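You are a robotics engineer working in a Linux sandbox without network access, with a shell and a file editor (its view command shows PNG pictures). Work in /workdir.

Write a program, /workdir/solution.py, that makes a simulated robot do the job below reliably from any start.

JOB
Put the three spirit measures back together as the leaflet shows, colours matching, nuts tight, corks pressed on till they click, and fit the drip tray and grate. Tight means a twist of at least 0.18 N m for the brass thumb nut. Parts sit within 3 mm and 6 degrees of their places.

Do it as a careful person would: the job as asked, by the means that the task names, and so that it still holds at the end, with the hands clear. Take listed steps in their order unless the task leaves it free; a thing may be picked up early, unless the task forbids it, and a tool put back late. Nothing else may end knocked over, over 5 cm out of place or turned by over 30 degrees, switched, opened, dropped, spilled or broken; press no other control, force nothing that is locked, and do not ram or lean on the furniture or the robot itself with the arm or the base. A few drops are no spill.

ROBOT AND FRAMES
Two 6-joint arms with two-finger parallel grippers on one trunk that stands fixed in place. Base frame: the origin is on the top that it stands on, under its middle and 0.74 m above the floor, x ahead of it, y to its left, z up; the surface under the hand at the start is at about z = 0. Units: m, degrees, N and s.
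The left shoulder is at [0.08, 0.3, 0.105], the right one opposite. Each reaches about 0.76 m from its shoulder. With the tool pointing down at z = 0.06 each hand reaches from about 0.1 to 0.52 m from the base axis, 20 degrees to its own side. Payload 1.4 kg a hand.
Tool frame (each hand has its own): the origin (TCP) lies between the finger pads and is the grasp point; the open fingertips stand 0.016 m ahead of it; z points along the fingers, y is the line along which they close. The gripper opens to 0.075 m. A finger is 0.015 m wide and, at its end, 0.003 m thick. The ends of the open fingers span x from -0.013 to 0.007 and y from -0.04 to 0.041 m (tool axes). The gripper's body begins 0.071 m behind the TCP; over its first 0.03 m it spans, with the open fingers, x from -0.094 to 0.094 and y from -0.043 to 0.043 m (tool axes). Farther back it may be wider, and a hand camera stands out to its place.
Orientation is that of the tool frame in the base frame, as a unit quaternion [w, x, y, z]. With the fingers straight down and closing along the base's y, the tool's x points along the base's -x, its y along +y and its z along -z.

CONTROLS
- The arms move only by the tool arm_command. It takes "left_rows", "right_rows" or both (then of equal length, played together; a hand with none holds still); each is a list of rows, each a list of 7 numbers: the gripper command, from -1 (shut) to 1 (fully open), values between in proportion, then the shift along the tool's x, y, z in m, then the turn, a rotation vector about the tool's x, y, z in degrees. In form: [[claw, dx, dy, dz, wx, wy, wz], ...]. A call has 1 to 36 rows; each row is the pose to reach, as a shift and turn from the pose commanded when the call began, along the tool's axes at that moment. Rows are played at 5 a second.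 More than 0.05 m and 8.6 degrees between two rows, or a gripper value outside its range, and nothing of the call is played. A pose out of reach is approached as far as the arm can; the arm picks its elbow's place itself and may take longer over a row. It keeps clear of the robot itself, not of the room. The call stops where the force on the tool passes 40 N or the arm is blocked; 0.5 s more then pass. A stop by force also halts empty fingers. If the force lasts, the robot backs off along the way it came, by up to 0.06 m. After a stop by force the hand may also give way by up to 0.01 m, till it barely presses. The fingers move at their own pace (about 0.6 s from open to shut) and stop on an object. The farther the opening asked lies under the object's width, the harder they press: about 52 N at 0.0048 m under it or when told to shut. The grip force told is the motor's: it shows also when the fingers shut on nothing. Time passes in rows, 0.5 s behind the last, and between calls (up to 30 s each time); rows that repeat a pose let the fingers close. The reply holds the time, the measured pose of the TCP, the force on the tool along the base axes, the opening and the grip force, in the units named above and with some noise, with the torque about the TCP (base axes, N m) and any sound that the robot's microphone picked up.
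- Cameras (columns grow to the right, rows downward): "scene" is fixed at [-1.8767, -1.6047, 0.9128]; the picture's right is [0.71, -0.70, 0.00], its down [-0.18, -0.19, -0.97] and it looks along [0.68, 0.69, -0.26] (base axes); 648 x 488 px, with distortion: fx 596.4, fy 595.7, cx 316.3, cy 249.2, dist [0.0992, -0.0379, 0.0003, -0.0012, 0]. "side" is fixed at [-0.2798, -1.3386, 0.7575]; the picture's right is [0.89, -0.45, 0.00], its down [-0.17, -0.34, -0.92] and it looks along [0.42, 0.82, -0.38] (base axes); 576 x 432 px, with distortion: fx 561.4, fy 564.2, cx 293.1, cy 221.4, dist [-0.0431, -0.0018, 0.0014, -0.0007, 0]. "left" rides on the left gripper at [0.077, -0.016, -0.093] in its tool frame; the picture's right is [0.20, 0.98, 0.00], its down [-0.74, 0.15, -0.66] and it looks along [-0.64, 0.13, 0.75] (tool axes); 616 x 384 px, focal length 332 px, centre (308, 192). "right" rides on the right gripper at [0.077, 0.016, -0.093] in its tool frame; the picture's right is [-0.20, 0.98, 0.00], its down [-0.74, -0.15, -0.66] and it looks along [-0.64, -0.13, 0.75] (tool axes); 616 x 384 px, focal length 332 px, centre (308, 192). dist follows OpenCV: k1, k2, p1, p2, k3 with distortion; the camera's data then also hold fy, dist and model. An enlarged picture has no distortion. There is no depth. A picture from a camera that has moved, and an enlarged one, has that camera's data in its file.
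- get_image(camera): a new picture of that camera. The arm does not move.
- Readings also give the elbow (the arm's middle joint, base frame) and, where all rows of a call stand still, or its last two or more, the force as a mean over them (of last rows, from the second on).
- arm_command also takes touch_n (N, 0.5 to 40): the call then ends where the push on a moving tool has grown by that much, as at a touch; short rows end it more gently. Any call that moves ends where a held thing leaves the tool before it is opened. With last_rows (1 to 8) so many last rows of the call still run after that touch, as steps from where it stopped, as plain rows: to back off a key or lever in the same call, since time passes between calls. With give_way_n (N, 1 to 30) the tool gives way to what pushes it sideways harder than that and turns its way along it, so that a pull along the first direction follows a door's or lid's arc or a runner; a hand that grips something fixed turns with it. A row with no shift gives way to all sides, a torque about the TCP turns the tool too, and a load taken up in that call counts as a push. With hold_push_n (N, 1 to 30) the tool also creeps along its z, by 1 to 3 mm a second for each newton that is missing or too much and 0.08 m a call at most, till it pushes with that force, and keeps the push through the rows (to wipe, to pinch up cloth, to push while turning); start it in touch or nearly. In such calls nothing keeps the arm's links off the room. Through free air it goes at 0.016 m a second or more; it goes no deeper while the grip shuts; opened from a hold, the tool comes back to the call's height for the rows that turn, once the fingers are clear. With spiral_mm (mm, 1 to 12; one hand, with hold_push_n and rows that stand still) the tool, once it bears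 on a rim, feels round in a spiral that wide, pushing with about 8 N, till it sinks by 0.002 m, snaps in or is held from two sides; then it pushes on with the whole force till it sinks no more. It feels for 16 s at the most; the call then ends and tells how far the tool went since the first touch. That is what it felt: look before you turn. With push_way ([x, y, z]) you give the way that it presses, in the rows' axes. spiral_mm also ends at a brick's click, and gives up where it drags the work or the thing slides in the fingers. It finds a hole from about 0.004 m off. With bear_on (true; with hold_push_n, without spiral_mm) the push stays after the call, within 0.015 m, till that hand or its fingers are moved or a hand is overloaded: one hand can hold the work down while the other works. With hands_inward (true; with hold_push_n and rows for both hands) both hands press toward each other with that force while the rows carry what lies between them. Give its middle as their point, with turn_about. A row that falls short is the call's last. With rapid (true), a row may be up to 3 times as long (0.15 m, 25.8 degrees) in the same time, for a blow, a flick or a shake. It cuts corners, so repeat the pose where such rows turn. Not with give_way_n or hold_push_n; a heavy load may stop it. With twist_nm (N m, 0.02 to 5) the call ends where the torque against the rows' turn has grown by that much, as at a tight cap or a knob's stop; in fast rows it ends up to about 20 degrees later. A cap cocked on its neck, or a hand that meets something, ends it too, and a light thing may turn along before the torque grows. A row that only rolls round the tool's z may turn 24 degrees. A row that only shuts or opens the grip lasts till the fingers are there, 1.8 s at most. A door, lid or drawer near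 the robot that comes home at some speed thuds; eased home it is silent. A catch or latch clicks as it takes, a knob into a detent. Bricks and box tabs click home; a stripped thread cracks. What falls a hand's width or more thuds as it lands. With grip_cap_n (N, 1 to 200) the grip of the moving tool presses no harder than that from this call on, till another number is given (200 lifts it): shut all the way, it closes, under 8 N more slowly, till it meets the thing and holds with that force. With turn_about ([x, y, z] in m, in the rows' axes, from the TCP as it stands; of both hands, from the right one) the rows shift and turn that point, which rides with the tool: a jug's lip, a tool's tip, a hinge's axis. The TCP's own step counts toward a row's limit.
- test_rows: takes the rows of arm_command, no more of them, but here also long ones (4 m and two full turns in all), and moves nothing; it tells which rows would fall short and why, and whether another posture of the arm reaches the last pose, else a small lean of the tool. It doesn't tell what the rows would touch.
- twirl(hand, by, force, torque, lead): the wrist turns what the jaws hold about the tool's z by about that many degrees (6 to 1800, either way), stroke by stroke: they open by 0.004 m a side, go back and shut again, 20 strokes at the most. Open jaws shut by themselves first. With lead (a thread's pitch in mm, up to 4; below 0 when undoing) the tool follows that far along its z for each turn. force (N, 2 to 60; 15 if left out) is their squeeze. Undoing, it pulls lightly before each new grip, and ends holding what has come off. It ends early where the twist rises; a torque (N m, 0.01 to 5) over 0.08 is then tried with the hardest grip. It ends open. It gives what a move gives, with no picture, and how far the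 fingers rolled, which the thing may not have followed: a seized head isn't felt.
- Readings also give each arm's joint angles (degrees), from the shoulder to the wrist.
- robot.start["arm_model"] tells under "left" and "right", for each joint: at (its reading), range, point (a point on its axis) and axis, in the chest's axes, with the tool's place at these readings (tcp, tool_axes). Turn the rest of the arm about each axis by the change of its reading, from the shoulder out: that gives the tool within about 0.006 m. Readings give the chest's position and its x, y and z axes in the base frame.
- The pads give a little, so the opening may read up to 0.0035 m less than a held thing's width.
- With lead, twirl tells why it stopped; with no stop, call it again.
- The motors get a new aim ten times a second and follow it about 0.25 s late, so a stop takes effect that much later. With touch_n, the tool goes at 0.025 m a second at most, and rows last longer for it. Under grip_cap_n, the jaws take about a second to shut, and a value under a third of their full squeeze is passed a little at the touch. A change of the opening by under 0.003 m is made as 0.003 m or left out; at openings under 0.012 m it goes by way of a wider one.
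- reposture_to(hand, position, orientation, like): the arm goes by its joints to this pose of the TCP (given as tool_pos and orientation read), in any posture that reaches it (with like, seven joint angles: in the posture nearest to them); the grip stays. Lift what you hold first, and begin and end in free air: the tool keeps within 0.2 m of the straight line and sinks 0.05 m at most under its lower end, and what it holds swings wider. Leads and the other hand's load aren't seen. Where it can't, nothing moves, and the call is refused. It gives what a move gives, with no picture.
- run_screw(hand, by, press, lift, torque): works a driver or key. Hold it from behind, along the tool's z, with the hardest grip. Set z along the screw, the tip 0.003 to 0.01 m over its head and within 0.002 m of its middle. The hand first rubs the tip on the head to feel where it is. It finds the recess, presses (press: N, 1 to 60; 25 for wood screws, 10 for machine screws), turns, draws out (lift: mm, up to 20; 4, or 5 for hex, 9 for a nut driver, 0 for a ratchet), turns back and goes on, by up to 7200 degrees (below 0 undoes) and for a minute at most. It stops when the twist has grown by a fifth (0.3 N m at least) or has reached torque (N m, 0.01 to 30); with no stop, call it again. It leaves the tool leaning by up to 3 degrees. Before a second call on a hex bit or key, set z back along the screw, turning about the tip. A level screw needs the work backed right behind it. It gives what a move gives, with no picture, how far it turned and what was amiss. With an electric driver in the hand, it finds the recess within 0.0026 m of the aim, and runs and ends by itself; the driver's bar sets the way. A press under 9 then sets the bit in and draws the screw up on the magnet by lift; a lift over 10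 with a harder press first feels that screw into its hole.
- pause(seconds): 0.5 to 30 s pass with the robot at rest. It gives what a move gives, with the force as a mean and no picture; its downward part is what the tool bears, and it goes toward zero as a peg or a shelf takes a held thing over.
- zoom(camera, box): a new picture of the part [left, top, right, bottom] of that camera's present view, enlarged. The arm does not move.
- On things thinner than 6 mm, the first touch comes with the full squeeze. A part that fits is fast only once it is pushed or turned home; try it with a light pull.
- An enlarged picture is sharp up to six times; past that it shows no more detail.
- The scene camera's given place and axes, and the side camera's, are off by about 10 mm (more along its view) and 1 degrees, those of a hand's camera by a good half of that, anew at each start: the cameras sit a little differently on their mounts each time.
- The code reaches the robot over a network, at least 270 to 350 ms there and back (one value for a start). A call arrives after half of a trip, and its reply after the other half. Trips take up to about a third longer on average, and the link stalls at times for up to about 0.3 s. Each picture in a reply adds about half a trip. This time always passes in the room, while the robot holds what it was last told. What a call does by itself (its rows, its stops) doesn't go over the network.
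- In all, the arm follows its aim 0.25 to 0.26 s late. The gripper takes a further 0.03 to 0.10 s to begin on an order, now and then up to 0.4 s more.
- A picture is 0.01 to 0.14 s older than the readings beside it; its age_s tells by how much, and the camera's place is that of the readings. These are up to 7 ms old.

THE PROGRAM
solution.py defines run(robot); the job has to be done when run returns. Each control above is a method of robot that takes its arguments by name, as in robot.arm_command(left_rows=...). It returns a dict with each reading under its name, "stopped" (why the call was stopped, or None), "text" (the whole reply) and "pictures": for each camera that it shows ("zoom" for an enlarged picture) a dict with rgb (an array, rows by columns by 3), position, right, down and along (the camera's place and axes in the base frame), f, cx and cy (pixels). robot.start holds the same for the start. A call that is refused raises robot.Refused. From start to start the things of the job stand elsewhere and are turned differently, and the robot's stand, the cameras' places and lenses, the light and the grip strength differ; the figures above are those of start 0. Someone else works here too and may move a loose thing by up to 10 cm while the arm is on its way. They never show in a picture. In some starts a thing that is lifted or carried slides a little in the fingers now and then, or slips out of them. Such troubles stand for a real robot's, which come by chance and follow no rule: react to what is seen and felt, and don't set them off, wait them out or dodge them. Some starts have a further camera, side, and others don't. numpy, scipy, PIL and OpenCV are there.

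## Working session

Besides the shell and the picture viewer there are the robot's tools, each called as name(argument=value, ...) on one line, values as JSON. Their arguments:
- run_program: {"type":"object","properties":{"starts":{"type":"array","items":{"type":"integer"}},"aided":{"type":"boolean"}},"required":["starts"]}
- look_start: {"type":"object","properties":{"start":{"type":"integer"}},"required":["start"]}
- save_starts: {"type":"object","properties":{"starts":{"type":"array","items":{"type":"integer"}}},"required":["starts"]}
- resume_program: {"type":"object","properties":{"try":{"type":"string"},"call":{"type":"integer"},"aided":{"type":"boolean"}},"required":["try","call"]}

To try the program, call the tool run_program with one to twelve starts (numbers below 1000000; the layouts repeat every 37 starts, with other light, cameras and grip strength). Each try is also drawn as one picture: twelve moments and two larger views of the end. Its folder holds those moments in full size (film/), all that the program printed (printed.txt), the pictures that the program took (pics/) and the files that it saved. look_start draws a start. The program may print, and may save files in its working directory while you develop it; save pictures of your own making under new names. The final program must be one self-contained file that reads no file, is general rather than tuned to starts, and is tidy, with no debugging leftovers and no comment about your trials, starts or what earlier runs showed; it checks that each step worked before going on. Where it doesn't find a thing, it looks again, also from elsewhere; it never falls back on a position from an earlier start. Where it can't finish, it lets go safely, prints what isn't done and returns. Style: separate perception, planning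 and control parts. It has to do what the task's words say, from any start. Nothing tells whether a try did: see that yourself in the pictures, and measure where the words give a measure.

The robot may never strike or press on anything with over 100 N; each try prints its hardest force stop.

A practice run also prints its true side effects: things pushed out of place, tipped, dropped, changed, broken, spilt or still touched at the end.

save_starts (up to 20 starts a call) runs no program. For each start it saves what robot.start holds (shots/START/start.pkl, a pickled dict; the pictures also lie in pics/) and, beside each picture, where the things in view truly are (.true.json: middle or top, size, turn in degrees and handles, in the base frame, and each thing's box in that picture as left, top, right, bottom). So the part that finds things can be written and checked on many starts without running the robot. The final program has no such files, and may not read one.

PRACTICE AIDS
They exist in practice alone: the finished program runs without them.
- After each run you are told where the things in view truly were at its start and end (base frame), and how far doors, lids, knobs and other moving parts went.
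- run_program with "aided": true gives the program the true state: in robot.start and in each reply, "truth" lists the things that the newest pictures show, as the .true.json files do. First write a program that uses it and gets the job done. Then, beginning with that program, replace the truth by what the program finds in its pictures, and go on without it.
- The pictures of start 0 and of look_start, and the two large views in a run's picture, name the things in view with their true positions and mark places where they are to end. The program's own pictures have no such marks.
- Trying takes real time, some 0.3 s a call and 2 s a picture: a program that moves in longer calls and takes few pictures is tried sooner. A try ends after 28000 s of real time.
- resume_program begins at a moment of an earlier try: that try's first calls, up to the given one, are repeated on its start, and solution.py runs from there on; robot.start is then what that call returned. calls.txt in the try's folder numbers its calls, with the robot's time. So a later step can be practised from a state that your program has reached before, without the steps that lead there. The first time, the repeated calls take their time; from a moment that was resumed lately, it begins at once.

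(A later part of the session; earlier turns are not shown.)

```bash
cd /workdir; cat src/arm.py src/look.py
```

```text
# ---------------------------------------------------------------- control: one arm

ROW_TIME, ROW_SHIFT, ROW_TURN = 0.2, 0.044, np.radians(7.8)


class Trouble(Exception):
    """A step that did not go as it should."""


def dead_band(hand, q):
    """How far friction holds each joint behind its command."""
    return np.radians([0.22, 0.3, 0.2, 0.25, 0.27, 0.22] + np.abs(gravity_torques(hand, q)) * [0, 0.05, 0.05, 0.12, 0, 0])


def rows_along(hand, corners, pace=1.0):
    """Postures, one for each row, along a joint path; they start and end gently."""
    fine = np.vstack([np.linspace(a, b, 25)[:-1] for a, b in zip(corners, corners[1:])] + [corners[-1]])
    places, axes = arm_frames(hand, fine)
    turns = np.linalg.norm(turn_of(axes[-1][1:] @ axes[-1][:-1].swapaxes(1, 2)), axis=1)
    shifts = np.linalg.norm(np.diff(places[-1], axis=0), axis=1)
    joints = np.abs(np.diff(fine, axis=0)).max(1)
    done = np.r_[0, np.cumsum(np.max([shifts / ROW_SHIFT, turns / ROW_TURN, joints / 0.2], axis=0) / pace + 1e-9)]
    count = int(done[-1] + 1.4) + 1
    steps = np.minimum(1, np.minimum(0.55 * np.arange(1, count + 1), 0.4 * np.arange(count, 0, -1)))
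    return np.array([np.interp(np.cumsum(steps) / steps.sum() * done[-1], done, column) for column in fine.T]).T


def in_short_steps(start, poses):
    """The poses, with more put between those that lie too far apart for one row."""
    rows = []
    for before, pose in zip([start, *poses], poses):
        step = pose.offset_from(before, before.p)
        count = int(max(np.linalg.norm(step[:3]) / ROW_SHIFT, np.linalg.norm(step[3:]) / ROW_TURN) / 1.08) + 1
        rows += [before.toward(pose, (i + 1) / count) for i in range(count)]
    return rows


class Arm:
    """An arm with its gripper and camera. Poses and postures are true ones, unless they are called readings."""

    def __init__(self, robot, hand, calibration):
        self.robot, self.hand, self.calibration = robot, hand, calibration
        self.opening, self.held = FULL_OPENING, None      # the held part's pose is in the tool frame
        self.reply, self.heard = robot.start, ''
        self.commanded = self.read_pose()
        self.lens = robot.start['pictures'][hand]
        self.table_tint = table_tint(self.lens['rgb'])

    def read_pose(self):
        w, x, y, z = self.reply[self.hand + '_orientation']
        return Pose(self.reply[self.hand + '_tool_pos'], Rotation.from_quat([x, y, z, w]).as_matrix())

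    @property
    def reading(self):
        """The joint readings, refined by the tool's place, which is read more finely."""
        yaw, shoulder, _, elbow, pitch, swing, roll = np.radians(self.reply[self.hand + '_joint angles'])
        side = side_of(self.hand)
        q = np.array([side * yaw, shoulder, elbow - np.pi / 2, pitch, side * (np.pi / 2 - swing), side * roll])
        return q + np.linalg.pinv(jacobian(self.hand, q)[:3], 0.05) @ (self.read_pose().p - forward(self.hand, q).p)

    @property
    def posture(self):
        return self.reading + self.calibration.stray(self.hand, self.reading)

    @property
    def pose(self):
        return forward(self.hand, self.posture)

    @property
    def parked(self):
        return travel(self.posture, mirrored(self.hand, PARKED)) < 0.03

    @property
    def eye(self):
        return self.calibration.camera(self.hand, self.reading).p

    @property
    def gap(self):
        return self.reply[self.hand + '_finger_gap']

    @property
    def force(self):
        return np.array(self.reply[self.hand + '_contact_force'])

    @property
    def twist(self):
        """The torque against a clockwise turn, seen from above."""
        return self.reply[self.hand + '_wrist_torque'][2]

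    @property
    def carried(self):
        """The held part where it is now."""
        return Part(self.held.kind, self.pose @ self.held.pose)

    @property
    def balls(self):
        load = self.held and np.insert(self.held.pose @ self.held.kind.cells, 3, self.held.kind.cell_radius, axis=1)
        return hand_balls(self.hand, max(self.gap, self.opening), load)

    def reading_for(self, posture):
        return np.clip(posture - self.calibration.stray(self.hand, posture), JOINT_LOW, JOINT_HIGH)

    def posture_for(self, pose):
        posture = inverse(self.hand, pose.p, pose.R)
        if joint_room(posture) < -1:
            raise Trouble('the pose is out of reach')
        return posture

    def call(self, name, **arguments):
        before = self.reading
        try:
            self.reply = getattr(self.robot, name)(**arguments)
        except self.robot.Refused as refusal:
            raise Trouble(f'a call was refused: {refusal}') from refusal
        self.heard += str(self.reply.get('heard', ''))
        self.calibration.moved(self.hand, travel(before, self.reading))

    def fix_command(self):
        """Makes the commanded pose a known one. Only for free air."""
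        self.commanded = self.read_pose()
        self.call('reposture_to', hand=self.hand, position=self.reply[self.hand + '_tool_pos'],
                  orientation=self.reply[self.hand + '_orientation'], like=self.reply[self.hand + '_joint angles'])

    def play(self, poses, **options):
        """Commands the poses, given as readings, row by row. Tells whether a touch or twist that was asked for ended it."""
        poses = in_short_steps(self.commanded, poses)
        for first in range(0, len(poses), 36):
            batch = [self.commanded.inv() @ pose for pose in poses[first:first + 36]]
            rows = [[2 * self.opening / FULL_OPENING - 1, *pose.p, *np.degrees(turn_of(pose.R))] for pose in batch]
            self.call('arm_command', **{self.hand + '_rows': np.array(rows).tolist()}, **options)
            why = self.reply['stopped'] or ('out of reach' if 'out of reach' in self.reply['text'] else None)
            self.commanded = self.read_pose() if why else poses[first + len(batch) - 1]
            if why and 'left the tool' not in why and options.keys() & {'touch_n', 'twist_nm'}:
                return True
            if why:
                raise Trouble(f'the {self.hand} arm was held up: {why}')
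        return False

    def follow(self, corners, pace=1.0):
        """Moves by the joints from the present command through the postures."""
        start = inverse(self.hand, self.commanded.p, self.commanded.R)
        start = start if joint_room(start) > -1 else self.reading
        corners = np.array([start] + [self.reading_for(q) for q in corners])
        self.play([forward(self.hand, q) for q in rows_along(self.hand, corners, pace)])

    def go(self, posture, obstacles, opening=None):
        """Moves round the obstacles to the posture, where the fingers are to have that opening."""
        wanted = self.opening if opening is None else opening
        if wanted < self.opening - 0.002:
            self.set_opening(wanted)
        path = plan_path(self.hand, self.posture, posture, obstacles, self.balls)
        if path is None:
            raise Trouble(f'the {self.hand} arm has no free way')
        self.follow(path[1:])
        if wanted > self.opening + 0.002:
            self.set_opening(wanted)

    def trace(self, poses, **options):
        """Passes through the poses, one a row, with each joint commanded ahead by its friction."""
        postures = np.array([self.reading] + [self.reading_for(self.posture_for(pose)) for pose in poses])
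        lead, commands = np.nan_to_num(inverse(self.hand, self.commanded.p, self.commanded.R) - postures[0]), []
        for before, q in zip(postures, postures[1:]):
            band = dead_band(self.hand, q)
            lead = np.clip(lead + 4 * (q - before), -band, band)
            commands.append(forward(self.hand, np.clip(q + lead, JOINT_LOW, JOINT_HIGH)))
        return self.play(commands, **options)

    def slide(self, goal, speed=0.06, **options):
        """Moves the tool in a straight line."""
        start = self.pose
        way = goal.offset_from(start, start.p)
        count = int(max(np.linalg.norm(way[:3]) / (speed * ROW_TIME), np.linalg.norm(way[3:]) / 0.08)) + 1
        shares = np.arange(1, count + 1) / count
        return self.trace([start.toward(goal, share) for share in np.r_[shares[:-1], 1 - 0.25 / count, 1]], **options)

    def settle(self, goal, tolerance=0.0007, tries=5):
        """Nudges the command until the tool, or what it holds, rests at the goal or meets something; height counts half."""
        force, lever = self.force, 0.12 if self.held and not self.held.kind.round else 0.03
        for _ in range(tries):
            pivot = self.carried.pose.p if self.held else self.pose.p
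            miss = goal.offset_from(self.pose, pivot)
            if np.linalg.norm(miss * (1, 1, 0.5, lever, lever, lever)) < tolerance or np.linalg.norm(self.force - force) > 12:
                break
            self.play([self.commanded.nudged(0.85 * miss, pivot + self.commanded.p - self.pose.p)])

    def relax(self):
        """Stops pressing on whatever the tool touches."""
        self.play([self.read_pose().raised(0.0004)])

    def set_opening(self, opening, **options):
        self.opening = float(np.clip(opening, 0, FULL_OPENING))
        self.play([self.commanded], **options)

    def picture(self, point=None, span=0.06):
        """A new picture; with a point, an enlarged one that shows 'span' metres from top to bottom around it."""
        if point is None:
            data = self.robot.get_image(camera=self.hand)['pictures'][self.hand]
        else:
            lens = self.lens
            size = np.array(lens['rgb'].shape[1::-1])
            local = self.calibration.camera(self.hand, self.reading).inv() @ point
            half = size / 2 * np.clip(span * lens['f'] / local[2] / size[1], 1 / 6, 1)
            middle = np.clip((lens['cx'], lens['cy']) + lens['f'] * local[:2] / local[2], half, size - half)
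            box = np.r_[middle - half, middle + half].round().astype(int).tolist()
            data = self.robot.zoom(camera=self.hand, box=box)['pictures']['zoom']
        return self.framed(data)

    def framed(self, data):
        """The picture with its camera's true pose, and with the hand marked as hiding what lies behind it."""
        picture = Picture(data, self.calibration.mounts[self.hand])
        picture.hand, picture.reading, picture.tint = self.hand, self.reading, tint_of(picture.rgb) - self.table_tint
        for hull in FINGER_HULLS:
            for side in (1, -1):
                picture.block((hull + (0, self.gap / 2, 0)) * (1, side, 1), 0.0005)
        picture.block(PALM_HULL)
        picture.camera = self.calibration.camera(self.hand, self.reading)
        return picture


# ---------------------------------------------------------------- control: moving and looking

SURVEY = [(yaw, -25, -3, 84, 40, 105) for yaw in (-20, 10, 40, 80, -55, -95, -135)]
REAR_SURVEY = [(yaw, -25, -3, 84, -40, -105) for yaw in (-100, -142)] + [(115, -32, 0, 84, 40, 105), (125, -40, 12, 84, -20, -80)]
PADS = np.array([-0.003, 0.0, 0.009])       # where the fingers hold a part (tool frame)
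HELD = np.array([0.003, 0.0007, 0.003, 0.015, 0.08, 0.03])      # how far a part may sit from where it was (tool axes)
SEATED = np.array([0.002, 0.002, 0.01, 0.04, 0.04, 0.05])      # and from the place where it was left


def span_for(kind):
    """How much an enlarged picture of such a part shows."""
    return 1.3 * max(kind.height, 2 * kind.half_size[0]) + 0.02 if kind.round else 0.2


class Scout:
    """Moves and looks with one arm at a time, while the other waits out of the way or watches."""

    def __init__(self, robot):
        self.scene = Scene()
        self.arms = {hand: Arm(robot, hand, self.scene.calibration) for hand in HANDS}
        self.arm = self.arms['left']

    @property
    def other(self):
        return self.arms[other_than(self.arm.hand)]

    def obstacles(self, arm=None, **exceptions):
        hand = (arm or self.arm).hand
        return obstacles_in(self.scene, hand, beside=self.arms[other_than(hand)], **exceptions)

    def park(self, arm):
        if not arm.parked:
            arm.go(mirrored(arm.hand, PARKED), self.obstacles(arm))

    def use(self, hand):
        """Puts that arm to work, with the other out of the way."""
        self.park(self.arms[other_than(hand)])
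        self.arm = self.arms[hand]
        return self.arm

    def retreat(self, distance=0.045, **exceptions):
        arm = self.arm
        tool = plan_retreat(arm.hand, arm.pose, self.obstacles(**exceptions), arm.balls, distance)
        if tool is not None:
            arm.slide(tool, 0.1)

    @staticmethod
    def rise(arm):
        """From the start, straight up and back, before anything is known about the table."""
        x, y, z = arm.commanded.p
        arm.play([Pose((x - 0.0008 * lean, y, max(z, 0.13 + 0.0046 * lean)), tool_axes(0, np.radians(lean)))
                  for lean in (1, 6, 11, 16, 22, 28, 34, 40)])
        arm.fix_command()
        arm.follow([mirrored(arm.hand, PARKED)])

    def find_mount(self):
        arm = self.arm
        for posture in SURVEY[:3]:
            arm.follow([mirrored(arm.hand, posture)])
            picture = arm.picture(arm.pose @ (0, 0, 0.005), 0.065)
            picture.camera, picture.blocked[:] = nominal_mount(arm.hand), 0
            mount = fit_mount(arm.hand, [picture])
            if mount is not None:
                self.scene.calibration.mounts[arm.hand] = mount
                return
        raise Trouble(f'the {arm.hand} camera does not make out its fingers')

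    def sweep(self, postures):
        """Wide pictures from those of the postures that can be reached."""
        arm, pictures = self.arm, []
        for posture in postures:
            obstacles, posture = self.obstacles(), mirrored(arm.hand, posture)
            if obstacles.clearance(arm.hand, posture, hand_balls(arm.hand, 0))[0] > 0.02:
                arm.go(posture, obstacles, 0)
                pictures.append(arm.picture())
        return pictures

    def survey(self):
        """Finds the station, where the hands truly are, the loose parts and the room."""
        scene, views = self.scene, {}
        for arm in self.arms.values():
            self.rise(arm)
        for hand in HANDS:
            self.use(hand)
            self.find_mount()
            views[hand] = self.sweep(SURVEY)
        found = {hand: find_station(views[hand]) for hand in HANDS}
        nearer, farther = sorted(HANDS, key=lambda hand: -found[hand][0])
        if found[nearer][0] < 0.45:
            raise Trouble('the station is nowhere to be seen')
        scene.calibration.place_station(found[nearer][1])
        for hand in (nearer, farther):
            for view in clearest(views[hand], scene.station @ corners_of(BEAM_LOW, BEAM_HIGH), 2):
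                scene.calibration.moved(hand, 0.1)
                scene.correct([view])
                scene.locate_station([view])
        views = views[nearer] + views[farther]
        scene.correct(views)
        scene.take_in(views)
        scene.room = Room(scene.station)
        scene.room.take_in(views, scene.loose)
        for hand in HANDS[::-1]:
            self.use(hand)
            self.calibrate()

    def view_from(self, point, distance, elevation, turn):
        """Brings the camera to see a point from that far and high, turned so far from the arm's side, if it can."""
        arm, obstacles = self.arm, self.obstacles()
        posture, _ = view_posture(arm.hand, point, arm.posture, obstacles, distance, elevation,
                                  heading_of(ARM_BASE[arm.hand] - point) + turn)
        if posture is not None:
            arm.go(posture, obstacles, FULL_OPENING)
        return posture is not None

    def watch(self, point, elevation):
        """Brings the other hand's camera to see a point across the working hand's line of sight, if it can."""
        watcher, obstacles = self.other, self.obstacles(self.other)
        if watcher.parked:
            posture, cost = view_posture(watcher.hand, point, watcher.posture, obstacles, 0.28, elevation, across=unit(self.arm.eye - point))
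            note('watch', round(cost, 1))
            if posture is not None:
                watcher.go(posture, obstacles, FULL_OPENING)
                self.scene.locate_station([self.side_picture(point)], point)

    def side_picture(self, point, span=None):
        """The watching hand's picture, with the working arm marked where it hides the point or what is before it."""
        arm, picture = self.arm, self.other.picture(span and point, span)
        centres, radii = arm_balls(arm.hand, arm.posture[None], hand_balls(arm.hand, arm.gap))
        picture.block_balls(centres[0], radii, np.linalg.norm(point - picture.camera.p) + (span / 4 if span else np.inf))
        return picture

    def calibrate(self):
        """Looks at the station from several sides, to learn how this arm strays from its readings."""
        for turn, elevation in ((0.7, 45), (-0.6, 45), (0, 32)):
            if self.view_from(self.scene.station @ (0, 0, 0.1), 0.3, elevation, turn):
                self.scene.locate_station([self.arm.picture()])

    def look_at(self, point, seed=0):
        """Brings a camera over the point and updates the parts there. Tells whether one could get there."""
        options = [(*view_posture(hand, point, arm.posture, obstacles_in(self.scene, hand), seed=seed), hand)
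                   for hand, arm in self.arms.items()]
        posture, _, hand = min(options, key=lambda option: option[1] + 4 * np.linalg.norm(point - ARM_BASE[option[2]]))
        if posture is not None:
            self.use(hand).go(posture, self.obstacles(), FULL_OPENING)
            self.scene.take_in([self.arm.picture()])
        return posture is not None

    def inspect(self, part, seed):
        """A close look at a spotted part. Returns what is there, or None."""
        scene, part.sure = self.scene, False
        reached = self.look_at(part.middle, seed)
        there = [other for other in scene.loose if overlap(part, other) and other.kind in relatives(part.kind) and not other.sure]
        scene.loose = [other for other in scene.loose if other not in there]
        kinds = scene.missing(relatives(part.kind)) or [part.kind]
        if reached and there:
            span = 0.16 if part.kind in TUBES.values() else span_for(part.kind) + 0.01
            seen = identify(scene.without_station(self.arm.picture(there[0].middle, span)), there[0], kinds)
            note('inspect', part.kind.name, '->', seen.kind.name, seen.middle, seen.pose.R[:, 2], round(seen.trust, 2))
            if seen.trust > 0.5:
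                scene.confirm(seen)
                return seen
        note('not there', part.kind.name, part.middle, reached, len(there))
        scene.dismissed += there
        return None

    def search(self):
        """Looks farther and farther afield, yielding after each look."""
        scene = self.scene
        for part in scene.dismissed[-2:]:
            scene.dismissed = []
            yield self.look_at(part.middle, seed=99)
        for y in (0.06, -0.06):
            scene.dismissed = []
            yield self.look_at(scene.station @ (0.085, y, 0))
        for postures, hand in itertools.product((REAR_SURVEY, SURVEY), HANDS):
            self.use(hand)
            views, scene.dismissed = self.sweep(postures), []
            scene.take_in(views)
            scene.room.take_in(views, scene.loose)
            yield True

    def find(self, kind, but=()):
        """A loose part of this kind, freshly seen from near, but none of those given."""
        search = self.search()
        for look in range(40):
            spotted = [part for part in self.scene.candidates(kind) if part not in but]
            if spotted:
                part = self.inspect(spotted[0], look)
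                if part and part.kind is kind:
                    return part
            elif next(search, None) is None:
                break
        raise Trouble(f'no {kind.name} is to be found')

    def see_held(self, picture=None):
        """Measures how the part sits in the fingers; if it has slid, it is sought farther off."""
        arm = self.arm
        kind, tool, guess = arm.held.kind, arm.pose, arm.carried.pose
        picture = picture or arm.picture(guess @ kind.middle, span_for(kind))
        axes, pads = np.kron(np.eye(2), tool.R), tool @ PADS
        fit = fit_shape([picture], kind.shape, guess, axes @ np.diag(HELD ** 2) @ axes.T, pads, 0.006)
        if likeness(picture, kind, fit) < 0.62:
            starts = [guess.nudged(np.r_[0, 0, 0, tool.R[:, 1] * turn], pads) for turn in np.radians(np.arange(-45, 46, 5))]
            other = fit_shape([picture], kind.shape, guess, axes @ np.diag((3 * HELD) ** 2) @ axes.T, pads, 0.014, starts)
            fit = other if likeness(picture, kind, other) > likeness(picture, kind, fit) + 0.04 else fit
        x = (tool.inv() @ fit.pose).offset_from(arm.held.pose, PADS); note('  held', kind.name, x[:3] * 1000, np.degrees(x[3:]), round(likeness(picture, kind, fit), 2), fit.count, 'gap', arm.gap)
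        if likeness(picture, kind, fit) < 0.35:
            raise Trouble(f'the {kind.name} does not show in the fingers')
        arm.held = Part(kind, tool.inv() @ fit.pose)

    def sight(self, place, height):
        """Measures the held part, and the station where the part's foot will be at that height over its place."""
        arm, kind = self.arm, self.arm.held.kind
        point = self.scene.goal(kind, place).raised(height).p
        close = arm.picture((point + arm.carried.middle) / 2, span_for(kind) + 0.02)
        self.see_held(close)
        pictures = [close] if close.f < 1.3 * arm.lens['f'] else [arm.picture(), close]
        self.scene.locate_station([picture.without(arm.carried.pose @ kind.hull, grow=0.0005) for picture in pictures], point)
        if not self.other.parked:
            self.see_from_aside(close, point)

    def see_from_aside(self, close, point):
        """Measures the held part with both cameras: the watching one tells how far it is from the other."""
        arm, part = self.arm, self.arm.carried
        side = self.side_picture(part.middle, span_for(part.kind) + 0.04)
        located = self.scene.locate_station([side.without(part.pose @ part.kind.hull, grow=0.002)], point)
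        self.scene.correct([side, close])
        part, sight, spread = arm.carried, unit(part.middle - arm.eye), np.diag([0.0015] * 3 + [0.03] * 3) ** 2
        spread[:3, :3] += 0.006 ** 2 * np.outer(sight, sight)
        seen = fit_part(side, part.kind, part.pose, 0.012, spread, (0,) if part.kind.round else (0, -1.5, 1.5), [close])
        x = seen.pose.offset_from(part.pose, part.middle); note('  aside', x[:3] * 1000, np.degrees(x[3:]), round(seen.trust, 2), located)
        if located and seen.trust > 0.4:
            arm.held = Part(part.kind, arm.pose.inv() @ seen.pose)

    def picture_of_place(self, kind, place, height=0.0, span=None, aside=False):
        """A close picture of a part's place. Its camera is corrected by what shows of the station round the part."""
        scene, goal = self.scene, self.scene.goal(kind, place)
        picture = (self.side_picture if aside else self.arm.picture)(goal.raised(height) @ kind.middle, span or span_for(kind) + 0.04)
        scene.locate_station([picture.without(np.vstack([goal @ kind.hull, goal.raised(height) @ kind.hull]), grow=0.002)], goal.p)
        scene.correct([picture])
        return picture

    def looks_at(self, kind, place):
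        """Yields the part that was left at its place, as it shows from where the hands are and then from elsewhere."""
        scene, height, highest = self.scene, NUT_REST * (kind is NUT), rims_of(kind, place)[0][0] + 0.012
        pictures = [self.picture_of_place(kind, place, height, aside=aside) for aside in (True, False)[int(self.other.parked):]]
        if kind.round or len(pictures) > 1:
            yield fit_part(pictures[0], kind, scene.goal(kind, place).raised(height), 0.012, SEATED, others=pictures[1:])
        for hand, turn in itertools.product((self.arm.hand, self.other.hand), (0.6, -0.6)):
            self.use(hand)
            if self.view_from(scene.goal(kind, place).raised(highest / 2) @ kind.middle, 0.2, 35 if kind.round else 55, turn):
                picture = self.picture_of_place(kind, place, highest / 2, span_for(kind) + 0.04 + highest)
                part = seek_over(picture, kind, scene.goal(kind, place), highest)
                yield part if kind.round else fit_part(picture, kind, part.pose, 0.003, 2 * SEATED, others=pictures)
                pictures.append(picture)

    def examine(self, kind, place):
        """The part that was left at its place, as it sits there, or None. It takes two clear looks to find fault."""
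        scene, seen = self.scene, []
        for look, part in enumerate(self.looks_at(kind, place)):
            note('check', kind.name, place, np.array(scene.misfit(part, place)) * (1000, 1000, 57.3), scene.offset(part, place).p * 1000, round(part.trust, 2))
            if part.trust > 0.5 and scene.sits_right(part, place):
                return part
            seen.append(part)
            if look > 0 and sum(part.trust > 0.55 for part in seen) > 1:
                break
        return max((part for part in seen if part.trust > 0.4), key=lambda part: part.trust, default=None)

    def nut_gap(self, place, guess):
        """How far the nut is over its head."""
        picture, spread = self.picture_of_place(NUT, place, guess, 0.06), [0.002, 0.002, 0.004, 0.02, 0.02, 0.02]
        goals = [self.scene.goal(kind, place) for kind in (NUT, HEADS[place])]
        nut = fit_part(picture, NUT, goals[0].raised(guess), 0.007, spread)
        head = fit_part(picture.without(nut.pose @ NUT.hull), HEADS[place], goals[1], 0.006, spread)
        note('  gap', np.array([(nut.pose.p - goals[0].p)[2], (head.pose.p - goals[1].p)[2]]) * 1000, round(nut.trust, 2), round(head.trust, 2))
        if nut.trust < 0.35:
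            raise Trouble(f'the nut does not show on the {place} rod')
        return (nut.pose.p - goals[0].p)[2] - (head.pose.p - goals[1].p)[2] * (head.trust > 0.35)
```

```bash
cd /workdir; cat src/work.py src/log.py
```

```text
# ---------------------------------------------------------------- control: the job

ATTEMPTS = 10
NUT_SQUEEZE, TWIST_STOP, TIGHT = 50, 0.25, 0.32         # N, N m, N m
CORK_FORCES, CLICKS = np.arange(4, 33, 2), ('snap', 'click')


class Fitter(Scout):
    """Fits the parts in the leaflet's order."""

    def __init__(self, robot):
        super().__init__(robot)
        self.done, self.troubled = [], False
        self.tried = {hand: [] for hand in HANDS}       # the grips of the present step

    # -- picking up and laying down

    def grip(self, part, move):
        """Goes to the part, looks at it once more and closes the fingers on it."""
        scene, arm, kind = self.scene, self.use(move.hand), part.kind
        width = float(kind.width_in(move.grasp))
        self.tried[arm.hand].append(part.pose @ move.grasp)
        arm.go(arm.posture_for(backed(part.pose @ move.grasp, STAND_OFF)), self.obstacles(), width + FINGER_ROOM)
        seen = fit_part(arm.picture(part.middle, span_for(kind) + 0.01), kind, part.pose, 0.018)
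        note('take', kind.name, arm.hand, (seen.middle - part.middle) * 1000, round(seen.trust, 2))
        if seen.trust > 0.45:
            part.pose = seen.at_rest().pose
        elif part in scene.loose:
            raise Trouble(f'the {kind.name} is no longer there')
        tool = part.pose @ move.grasp
        arm.slide(backed(tool, 0.03))
        arm.settle(backed(tool, 0.03), 0.002)
        arm.slide(tool.raised(0.004))
        arm.settle(tool.raised(0.004), 0.001, 3)
        arm.slide(tool, 0.02)
        arm.relax()
        arm.set_opening(0, grip_cap_n=kind.squeeze)
        note('gripped', arm.gap, arm.reply[arm.hand + '_grip_force'], arm.pose.offset_from(tool, tool.p)[:3] * 1000)
        if not -0.006 < arm.gap - width < 0.004:
            raise Trouble(f'the fingers did not close on the {kind.name}')
        arm.held = Part(kind, arm.pose.inv() @ part.pose)

    def let_go(self, **exceptions):
        arm = self.arm
        arm.relax()
        arm.set_opening(max(arm.gap, arm.held.kind.width_in(arm.held.pose.inv())) + RELEASE_ROOM, grip_cap_n=200)
        arm.held = None
        self.retreat(**exceptions)

    def lay_down(self, poses):
        """Lays the held part on the table in one of the poses."""
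        arm = self.use(self.arm.hand)
        obstacles = self.obstacles()
        tool = plan_laying(arm.hand, arm.held, poses, obstacles)
        if tool is None:
            raise Trouble(f'there is no place to lay the {arm.held.kind.name}')
        arm.go(arm.posture_for(tool.raised(LIFT)), obstacles)
        arm.slide(tool.raised(0.012))
        arm.slide(tool.raised(-0.008), 0.02, touch_n=6)
        part = arm.carried.at_rest()
        note('laid', (arm.pose.p - tool.p) * 1000)
        self.scene.loose.append(part)
        self.let_go(without=part)

    def fetch(self, kind, place):
        """Takes such a part from the table in a way that lets it be fitted, if need be by laying it down between."""
        scene, awkward = self.scene, []
        for _ in range(6):
            part = self.find(kind, awkward)
            move = plan_move(scene, part, place, self.tried)
            if move is None:
                awkward.append(part)
                if not scene.missing([kind]) and len(awkward) == len(scene.candidates(kind)):
                    break
                continue
            note('move', kind.name, move.hand, 'cost', round(move.cost, 2), 'lean', np.degrees(lean_of(move.grasp)).round(), move.relay and move.relay.p)
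            self.grip(part, move)
            scene.loose.remove(part)
            self.arm.slide(self.arm.pose.raised(LIFT), 0.1)
            self.see_held()
            if move.relay is None:
                return
            self.lay_down([move.relay])
        raise Trouble(f'neither hand can get a useful grip on the {kind.name}')

    def retake(self, part, place):
        """Takes hold of a part that has not gone down into its place."""
        level = Part(part.kind, Pose(R=turn_between(part.pose.R[:, 2], UP) @ part.pose.R))
        level.pose = level.pose.shifted(part.middle - level.middle)
        move = plan_move(self.scene, level, place, self.tried)
        if move is None:
            raise Trouble(f'neither hand can get at the {part.kind.name}')
        note('retake', part.kind.name, move.hand, round(move.cost, 2), np.degrees(lean_of(move.grasp)).round())
        self.grip(level, move)
        self.scene.fitted.remove((part.kind, place))
        self.arm.slide(self.arm.pose.raised(0.01))
        self.see_held()

    # -- putting a held part in its place

    def bring(self, place):
        """Carries the held part to where its way in begins, and measures it against the station."""
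        arm, kind, station = self.arm, self.arm.held.kind, self.scene.station
        grasp, start = Pose.stack([arm.held.pose.inv()]), way_in(arm.hand, kind, place, station)[0]
        cost = fitting_strain(arm.hand, kind, place, grasp, station, self.obstacles(bare=place))[:, 0]
        note('bring', round(cost.min(), 1))
        if not np.isfinite(cost.min()):
            raise Trouble(f'the {kind.name} sits too badly in the fingers')
        arm.go(arm.posture_for(tools_for(kind, start, grasp)[cost.argmin(), 0]), self.obstacles())
        if kind in TUBES.values():
            self.see_held()
        else:
            self.sight(place, (ROD_TOP[place] - goal_of(kind, place).p[2]) if kind.round else 0)
        for pose in way_in(arm.hand, kind, place, self.scene.station)[1:-1]:
            arm.slide(self.tool_for(pose))

    def tool_for(self, goal):
        """The tool's pose that brings the held part to the goal, with the least turn its symmetries allow."""
        now, held = self.arm.carried.pose, self.arm.held
        if held.kind.round:
            R = turn_between(now.R[:, 2], goal.R[:, 2]) @ now.R
        else:
            R = max((goal @ held.kind.symmetries).R, key=lambda R: np.trace(R.T @ now.R))
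        return Pose(goal.p, R) @ held.pose.inv()

    def aim(self, place, height):
        """The tool's pose with the held part that high over its place."""
        return self.tool_for(self.scene.goal(self.arm.held.kind, place).raised(height))

    def height(self, place):
        return self.arm.carried.pose.p[2] - goal_of(self.arm.held.kind, place).p[2]

    def lowest_hold(self, place):
        """How far over its place the held part is when the hand can follow it no farther down the rod."""
        arm, kind = self.arm, self.arm.held.kind
        heights = np.arange(0, ROD_TOP[place] - goal_of(kind, place).p[2], 0.002)
        tools = Pose.stack([self.aim(place, height) for height in heights])
        gaps = self.obstacles(bare=place).clearance(arm.hand, inverse(arm.hand, tools.p, tools.R),
                                                    hand_balls(arm.hand, kind.width + RELEASE_ROOM))
        return heights[np.flatnonzero(np.r_[True, gaps[:-5] < 0.008])[-1]]

    def stir(self, tool, radius):
        """Moves the held part round in a spiral, out and in again, while it bears on something."""
        pivot, sway = (tool @ self.arm.held.pose).p, 0 if self.arm.held.kind.round else 5
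        share = np.linspace(0, 1, 30)[1:]
        swing = radius * np.sin(np.pi * share)
        nudges = np.array([np.cos(6 * np.pi * share), np.sin(6 * np.pi * share), *[0 * share] * 3, sway * np.sin(10 * np.pi * share)])
        self.arm.trace([tool.nudged(x, pivot) for x in (nudges * swing).T])

    def descend(self, place, end, radius=0.003):
        """Lowers the held part to that height over its place, stirring it where it catches. Tells whether it got there."""
        while True:
            height = max(end, self.height(place) - 0.015)
            tool = self.aim(place, height - 0.003)
            self.arm.slide(tool, 0.025)
            note('  down', round(height * 1000, 1), 'at', round(self.height(place) * 1000, 1), self.arm.pose.offset_from(tool, tool.p)[:2] * 1000, self.arm.force)
            if self.height(place) > height + 0.0035:
                self.stir(tool, radius)
                note('  stirred', round(self.height(place) * 1000, 1), self.arm.pose.offset_from(tool, tool.p)[:2] * 1000, self.arm.force)
            if self.height(place) > height + 0.004 or height == end:
                return self.height(place) <= height + 0.004

    def enter(self, place, rim, end):
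        """Takes the held part past the rim that it meets at that height over its place, and on down to 'end'.

        The other hand watches the long parts, and the round ones if they keep catching."""
        arm, kind = self.arm, self.arm.held.kind
        for attempt, radius in enumerate((0.003, 0.003, 0.003, 0.004, 0.005)):
            arm.slide(self.aim(place, rim + 0.006))
            if attempt > 1 or not kind.round:
                self.watch(arm.carried.middle, 35 if kind.round else 60)
            self.sight(place, rim)
            tool = self.aim(place, rim + 0.003)
            arm.slide(tool)
            arm.settle(tool)
            note('enter', round(rim * 1000, 1), arm.pose.offset_from(tool, tool.p)[:3] * 1000, np.degrees(arm.pose.offset_from(tool, tool.p)[3:]))
            if self.descend(place, max(end, self.lowest_hold(place)) if kind is FLOAT else end, radius):
                if end > 0.002 or kind is CORK:
                    return
                self.sight(place, 0)
                aside, over, tilt = self.scene.misfit(arm.carried, place)
                note('seated', np.array([aside, over, tilt]) * (1000, 1000, 57.3), self.scene.offset(arm.carried, place).p * 1000)
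                if over < end + 0.003 or not kind.round and aside < 0.0015:
                    return
        raise Trouble(f'the {kind.name} does not go down into its place')

    def put_on(self, place):
        """Lowers the held part into its place, past those rims that still lie below it."""
        rims = rims_of(self.arm.held.kind, place)
        for arm in self.arms.values():
            arm.heard = ''
        if self.height(place) > rims[0][0] + 0.07 and not self.descend(place, rims[0][0] + 0.06):
            raise Trouble(f'the {self.arm.held.kind.name} does not go over the rod')
        for rim, end in rims:
            if self.height(place) > rim - 0.005 or rim == rims[-1][0]:
                self.enter(place, rim, end)

    def fit(self, kind, place):
        """One go at fitting a part, or at checking one that has been left at its place. Tells whether it sits right."""
        scene = self.scene
        if (kind, place) not in scene.fitted:
            self.fetch(kind, place)
            self.bring(place)
        else:
            part = self.examine(kind, place)
            if part is None:
                scene.fitted.remove((kind, place))
                self.look_for_fallen(Part(kind, scene.goal(kind, place)))
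                return False
            if scene.sits_right(part, place):
                scene.accept(part, place)
                return True
            self.retake(part, place)
        self.put_on(place)
        scene.fitted.append((kind, place))
        self.let_go(bare=place)
        return False

    # -- nuts and corks

    def turn_nut(self, tools, stride):
        """One stroke with the nut in the fingers. Tells whether the twist rose to what counts as tight."""
        arm, at = self.arm, 0
        while at < len(tools) - 1:
            if not arm.trace(tools[at + stride::stride] + tools[-1:], twist_nm=TWIST_STOP):
                break
            at = max(at, int(np.argmax([np.trace(tool.R.T @ arm.pose.R) for tool in tools])))
            for at in range(at + 1, min(at + 7, len(tools))):
                arm.trace([tools[at]])
                note('  twist', at, arm.twist, arm.gap)
                if arm.twist > TIGHT:
                    return True
        return arm.twist > TIGHT

    def tighten(self, place):
        """Screws the nut down stroke by stroke, slowly toward the end, and lets go once it is tight."""
        hand, stroke = plan_stroke(self.scene, place)
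        if len(stroke) < 8:
            raise Trouble(f'neither hand can turn the nut on the {place} rod')
        arm, gap, middle, opening = self.use(hand), NUT_REST / 2, len(stroke) // 2, NUT.width + RELEASE_ROOM
        view = clear_view_in(self.scene, place, hand, stroke)
        note('strokes', hand, len(stroke) * 2.5, np.degrees(lean_of(stroke[0])).round(), view, middle)

        def tools(spare=0.0):
            return list((self.scene.goal(NUT, place) @ stroke).raised(max(gap - 0.001, 0.004) + spare))

        def swing(start, end):
            if start != end:
                arm.trace([tools(0.0015)[i] for i in (*range(start, end, 3 if end > start else -3), end, end)])
            return end

        arm.go(arm.posture_for(backed(tools(0.003)[view], 0.04)), self.obstacles(), opening)
        gap, at = self.nut_gap(place, gap), view
        arm.slide(tools(0.0015)[view])
        for count in range(int(3 * 2 * np.pi * NUT_REST / PITCH / STROKE_STEP / len(stroke))):
            if count % 4 == 1 or gap < 0.002:
                at = swing(at, view)
                gap = self.nut_gap(place, gap)
            slow = gap < 0.0012
            first, last = (max(0, middle - 17), min(len(stroke) - 1, middle + 17)) if slow else (0, len(stroke) - 1)
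            swing(at, first)
            arm.settle(tools()[first], 0.002, 2)
            arm.set_opening(0, grip_cap_n=NUT_SQUEEZE)
            tight = self.turn_nut(tools()[first:last + 1], 1 if slow else 3)
            note('turned', count, 'gap', round(gap * 1000, 1), 'twist', arm.twist, arm.gap, arm.force)
            arm.set_opening(opening)
            at = int(np.argmax([np.trace(tool.R.T @ arm.pose.R) for tool in tools()]))
            gap = max(0.0, gap - (at - first) * STROKE_STEP / (2 * np.pi) * PITCH)
            if tight:
                at = swing(at, view)
                gap = self.nut_gap(place, gap)
                if gap < 0.001:
                    self.retreat(bare=place)
                    return
        raise Trouble(f'the nut on the {place} rod does not come tight')

    def press(self, place):
        """Presses the cork down with the shut fingertips, harder and harder, until it has clicked."""
        scene = self.scene
        hand, tool = plan_press(scene, place)
        if hand is None:
            raise Trouble(f'neither hand can press the cork on the {place} rod')
        arm = self.use(hand)

        def over(height):
            return (scene.goal(CORK, place) @ tool).raised(CORK.height + height)

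        arm.go(arm.posture_for(over(0.025)), self.obstacles(), 0.004)
        scene.locate_station([arm.picture()], scene.goal(CORK, place).p)
        arm.slide(over(0.008))
        arm.settle(over(0.008))
        arm.slide(over(-0.002), 0.02)
        for force in CORK_FORCES:
            clicked = any(sound in arm.heard for sound in CLICKS)
            posture = arm.posture_for(over(max(arm.pose.p[2] - over(0).p[2], -0.006) - 0.001))
            arm.follow([posture + yielding(hand, posture, force)], 0.5)
            note('  push', force, round((arm.pose.p[2] - over(0).p[2]) * 1000, 1), arm.pose.offset_from(over(0), over(0).p)[:2] * 1000, arm.force, arm.heard)
            if clicked and force >= 16 or arm.pose.p[2] < over(-0.014).p[2]:
                break
        arm.follow([posture], 0.5)
        arm.slide(over(0.025))

    # -- when things go wrong

    def look_for_fallen(self, part):
        self.scene.fallen.add(part.kind)
        self.scene.dismissed = []
        self.look_at(part.middle * (1, 1, 0))

    def is_at(self, part, place):
        """Whether a part is round its rod, or over the plate and under the spouts."""
        aside, over, _ = self.scene.misfit(part, place)
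        if part.kind.round:
            return aside < 0.016 and part.pose.p[2] < ROD_TOP[place] + 0.002
        return aside < 0.03 and over < 0.03

    def recover(self, place):
        """Makes the hand that was at work empty and free again."""
        scene, arm = self.scene, self.arm
        if arm.held is None:
            if arm.opening == 0:
                arm.set_opening(arm.gap + RELEASE_ROOM, grip_cap_n=200)
            self.retreat()
            return
        part, kind = arm.carried, arm.held.kind
        if self.is_at(part, place):
            if (kind, place) not in scene.fitted:
                scene.fitted.append((kind, place))
            self.let_go(bare=place)
        elif arm.gap < kind.width_in(arm.held.pose.inv()) - 0.007 or 'left the tool' in arm.reply['text']:
            arm.held = None
            self.look_for_fallen(part)
        else:
            self.lay_down(free_poses(scene, kind, self.obstacles(), kind.rests if kind is CORK else kind.rests[:1]))

    def persist(self, attempt, place):
        """Repeats an attempt until it tells of success."""
        reason = 'it did not succeed'
        for _ in range(ATTEMPTS):
            try:
                if self.troubled:
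                    self.recover(place)
                    self.troubled = False
                if attempt():
                    return
            except Trouble as trouble:
                note('TROUBLE', trouble)
                reason, self.troubled = trouble, True
        raise Trouble(reason)

    # -- the whole job

    def advance(self, kind, place):
        """Does what comes next for a part, and tells whether it is finished."""
        if not self.fit(kind, place):
            return False
        if kind is NUT:
            self.tighten(place)
        if kind is CORK and not any(sound in arm.heard for arm in self.arms.values() for sound in CLICKS):
            self.press(place)
            return False
        return True

    def work(self):
        if self.scene.room is None:
            self.survey()
            for kind in TUBES.values():
                if self.scene.missing([kind]):
                    self.persist(lambda: self.find(kind), kind.colour)
            keep(self, 'survey')
        for kind, place in STEPS[len(self.done):]:
            self.persist(lambda: self.advance(kind, place), place)
            self.done.append((kind, place))
            self.tried = {hand: [] for hand in HANDS}
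            keep(self, f'{kind.name} {place}')

    def finish(self):
        """Leaves the hands empty and clear of the work, as far as that can be done."""
        place = STEPS[min(len(self.done), len(STEPS) - 1)][1]
        try:
            if self.arm.held or self.troubled:
                self.recover(place)
            self.park(self.other)
            self.park(self.arm)
        except Trouble as trouble:
            print(f'The {self.arm.hand} arm stays where it is: {trouble}.')


def run(robot):
    fitter = Fitter(robot)
    try:
        fitter.work()
    except Trouble as trouble:
        left = ', '.join(f'{kind.name} ({place})' for kind, place in STEPS[len(fitter.done):])
        print(f'Stopped, because {trouble}. Not done: {left}.')
    fitter.finish()


# ---- development only
import pickle, time, traceback
np.set_printoptions(precision=4,suppress=True,linewidth=170)
class Logged:
    def __init__(s,r): s.r=r; s.start=r.start; s.Refused=r.Refused; s.log=[]; s.tag=None; s.truth=r.start.get('truth'); s.base=0; s.room=0; s.t=0; s.f=open('notes.txt','w',buffering=1); s.brief=[]
    def save(s): pickle.dump(dict(start={k:v for k,v in s.start.items() if k!='pictures'},log=s.log,base=s.base),open('log.pkl','wb'))
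    def __getattr__(s,name):
        def call(**k):
            try: o=getattr(s.r,name)(**k)
            except s.Refused as e:
                note('REFUSED',name,e); s.log.append(dict(name=name,args=k,tag=s.tag,refused=str(e))); s.save(); raise
            s.log.append(dict(name=name,args=k,tag=s.tag,out={a:b for a,b in o.items() if a!='pictures'},pics={a:{c:d for c,d in b.items() if c!='rgb'} for a,b in o.get('pictures',{}).items()}))
            s.t=o.get('time_s',s.t)
            if o.get('pictures'): s.truth=o.get('truth')
            ex=[l for l in o['text'].split('\n') if not l.startswith(('left_','right_','chest','time','taken','stops so far')) and 'allow a turn' not in l and l.strip()]
            if ex and not o.get('pictures'): note('  #',' | '.join(ex)[:200])
            if len(s.log)%100==0: s.save()
            return o
        return call
ROBOT=[None]
def note(*a):
    r=ROBOT[0]
    print('%4d'%(len(r.log)+r.base),*[np.round(x,1 if np.abs(x).max()>1.01 else 3) if isinstance(x,np.ndarray) else x for x in a],file=r.f)
    if a[0]=='TROUBLE': r.brief.append('%d %s'%(len(r.log)+r.base,str(a[1])[:70]))
class _P(pickle.Pickler):
    def persistent_id(s,o):
        if isinstance(o,Kind): return ('kind',o.name)
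        if isinstance(o,Logged): return ('robot',0)
        if isinstance(o,type) and globals().get(o.__name__) is o and o.__name__!='Rotation': return ('class',o.__name__)
        if isinstance(o,Picture): return ('pic',0)
        if isinstance(o,Room): return ('room',0) if s.skip else None
class _U(pickle.Unpickler):
    def persistent_load(s,k):
        if k[0]=='kind': return [x for x in NEEDED if x.name==k[1]][0]
        if k[0]=='room': return _U(open(s.folder+'/room.pkl','rb')).load()
        return ROBOT[0] if k[0]=='robot' else globals()[k[1]] if k[0]=='class' else None
def keep(worker,name):
    r=ROBOT[0];n=len(r.log)+r.base;note('== state',name,'t=%d'%r.t,'cpu=%d'%time.process_time())
    if name=='survey': note('   loose',*['%s%s%.2f'%(p.kind.name,p.middle[:2].round(2),p.trust) for p in worker.scene.loose])
    if r.room is not worker.scene.room.field:
        r.room=worker.scene.room.field;p=_P(open('room.pkl','wb'));p.skip=False;p.dump(worker.scene.room)
    p=_P(open(f'state_{n}.pkl','wb'));p.skip=True;p.dump(worker)
    if STOP_AFTER and name==STOP_AFTER: raise Trouble('asked to stop')
def restore(folder,n):
    u=_U(open(f'/workdir/runs/{folder}/state_{n}.pkl','rb'));u.folder='/workdir/runs/'+folder;w=u.load();ROBOT[0].base=n
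    if type(w) is not _Fitter: w.__class__=_Fitter
    return w
_framed=Arm.framed
def _f(a,data):
    p=_framed(a,data);r=ROBOT[0];c=a.calibration
    r.log[-1]['view']=dict(hand=a.hand,cam=(p.camera.p,p.camera.R),mount=(c.mounts[a.hand].p,c.mounts[a.hand].R),state=c.state.copy(),cov=c.covariance.astype('f4'),tint=a.table_tint,held=a.held and (a.held.kind.name,a.held.pose.p,a.held.pose.R),blocked=cv2.imencode('.png',p.blocked)[1],reading=a.reading,gap=a.gap)
    return p
Arm.framed=_f
_run,_Fitter=run,Fitter
def run(robot):
    global Fitter
    r=ROBOT[0]=Logged(robot)
    if RESUME: w=restore(*RESUME);Fitter=lambda robot:w
    try: _run(r)
    except Exception: traceback.print_exc(file=r.f);print(traceback.format_exc()[-500:])
    finally: r.save();print('t=%d calls=%d'%(r.t,len(r.log)),'; '.join(r.brief)[-600:])
```

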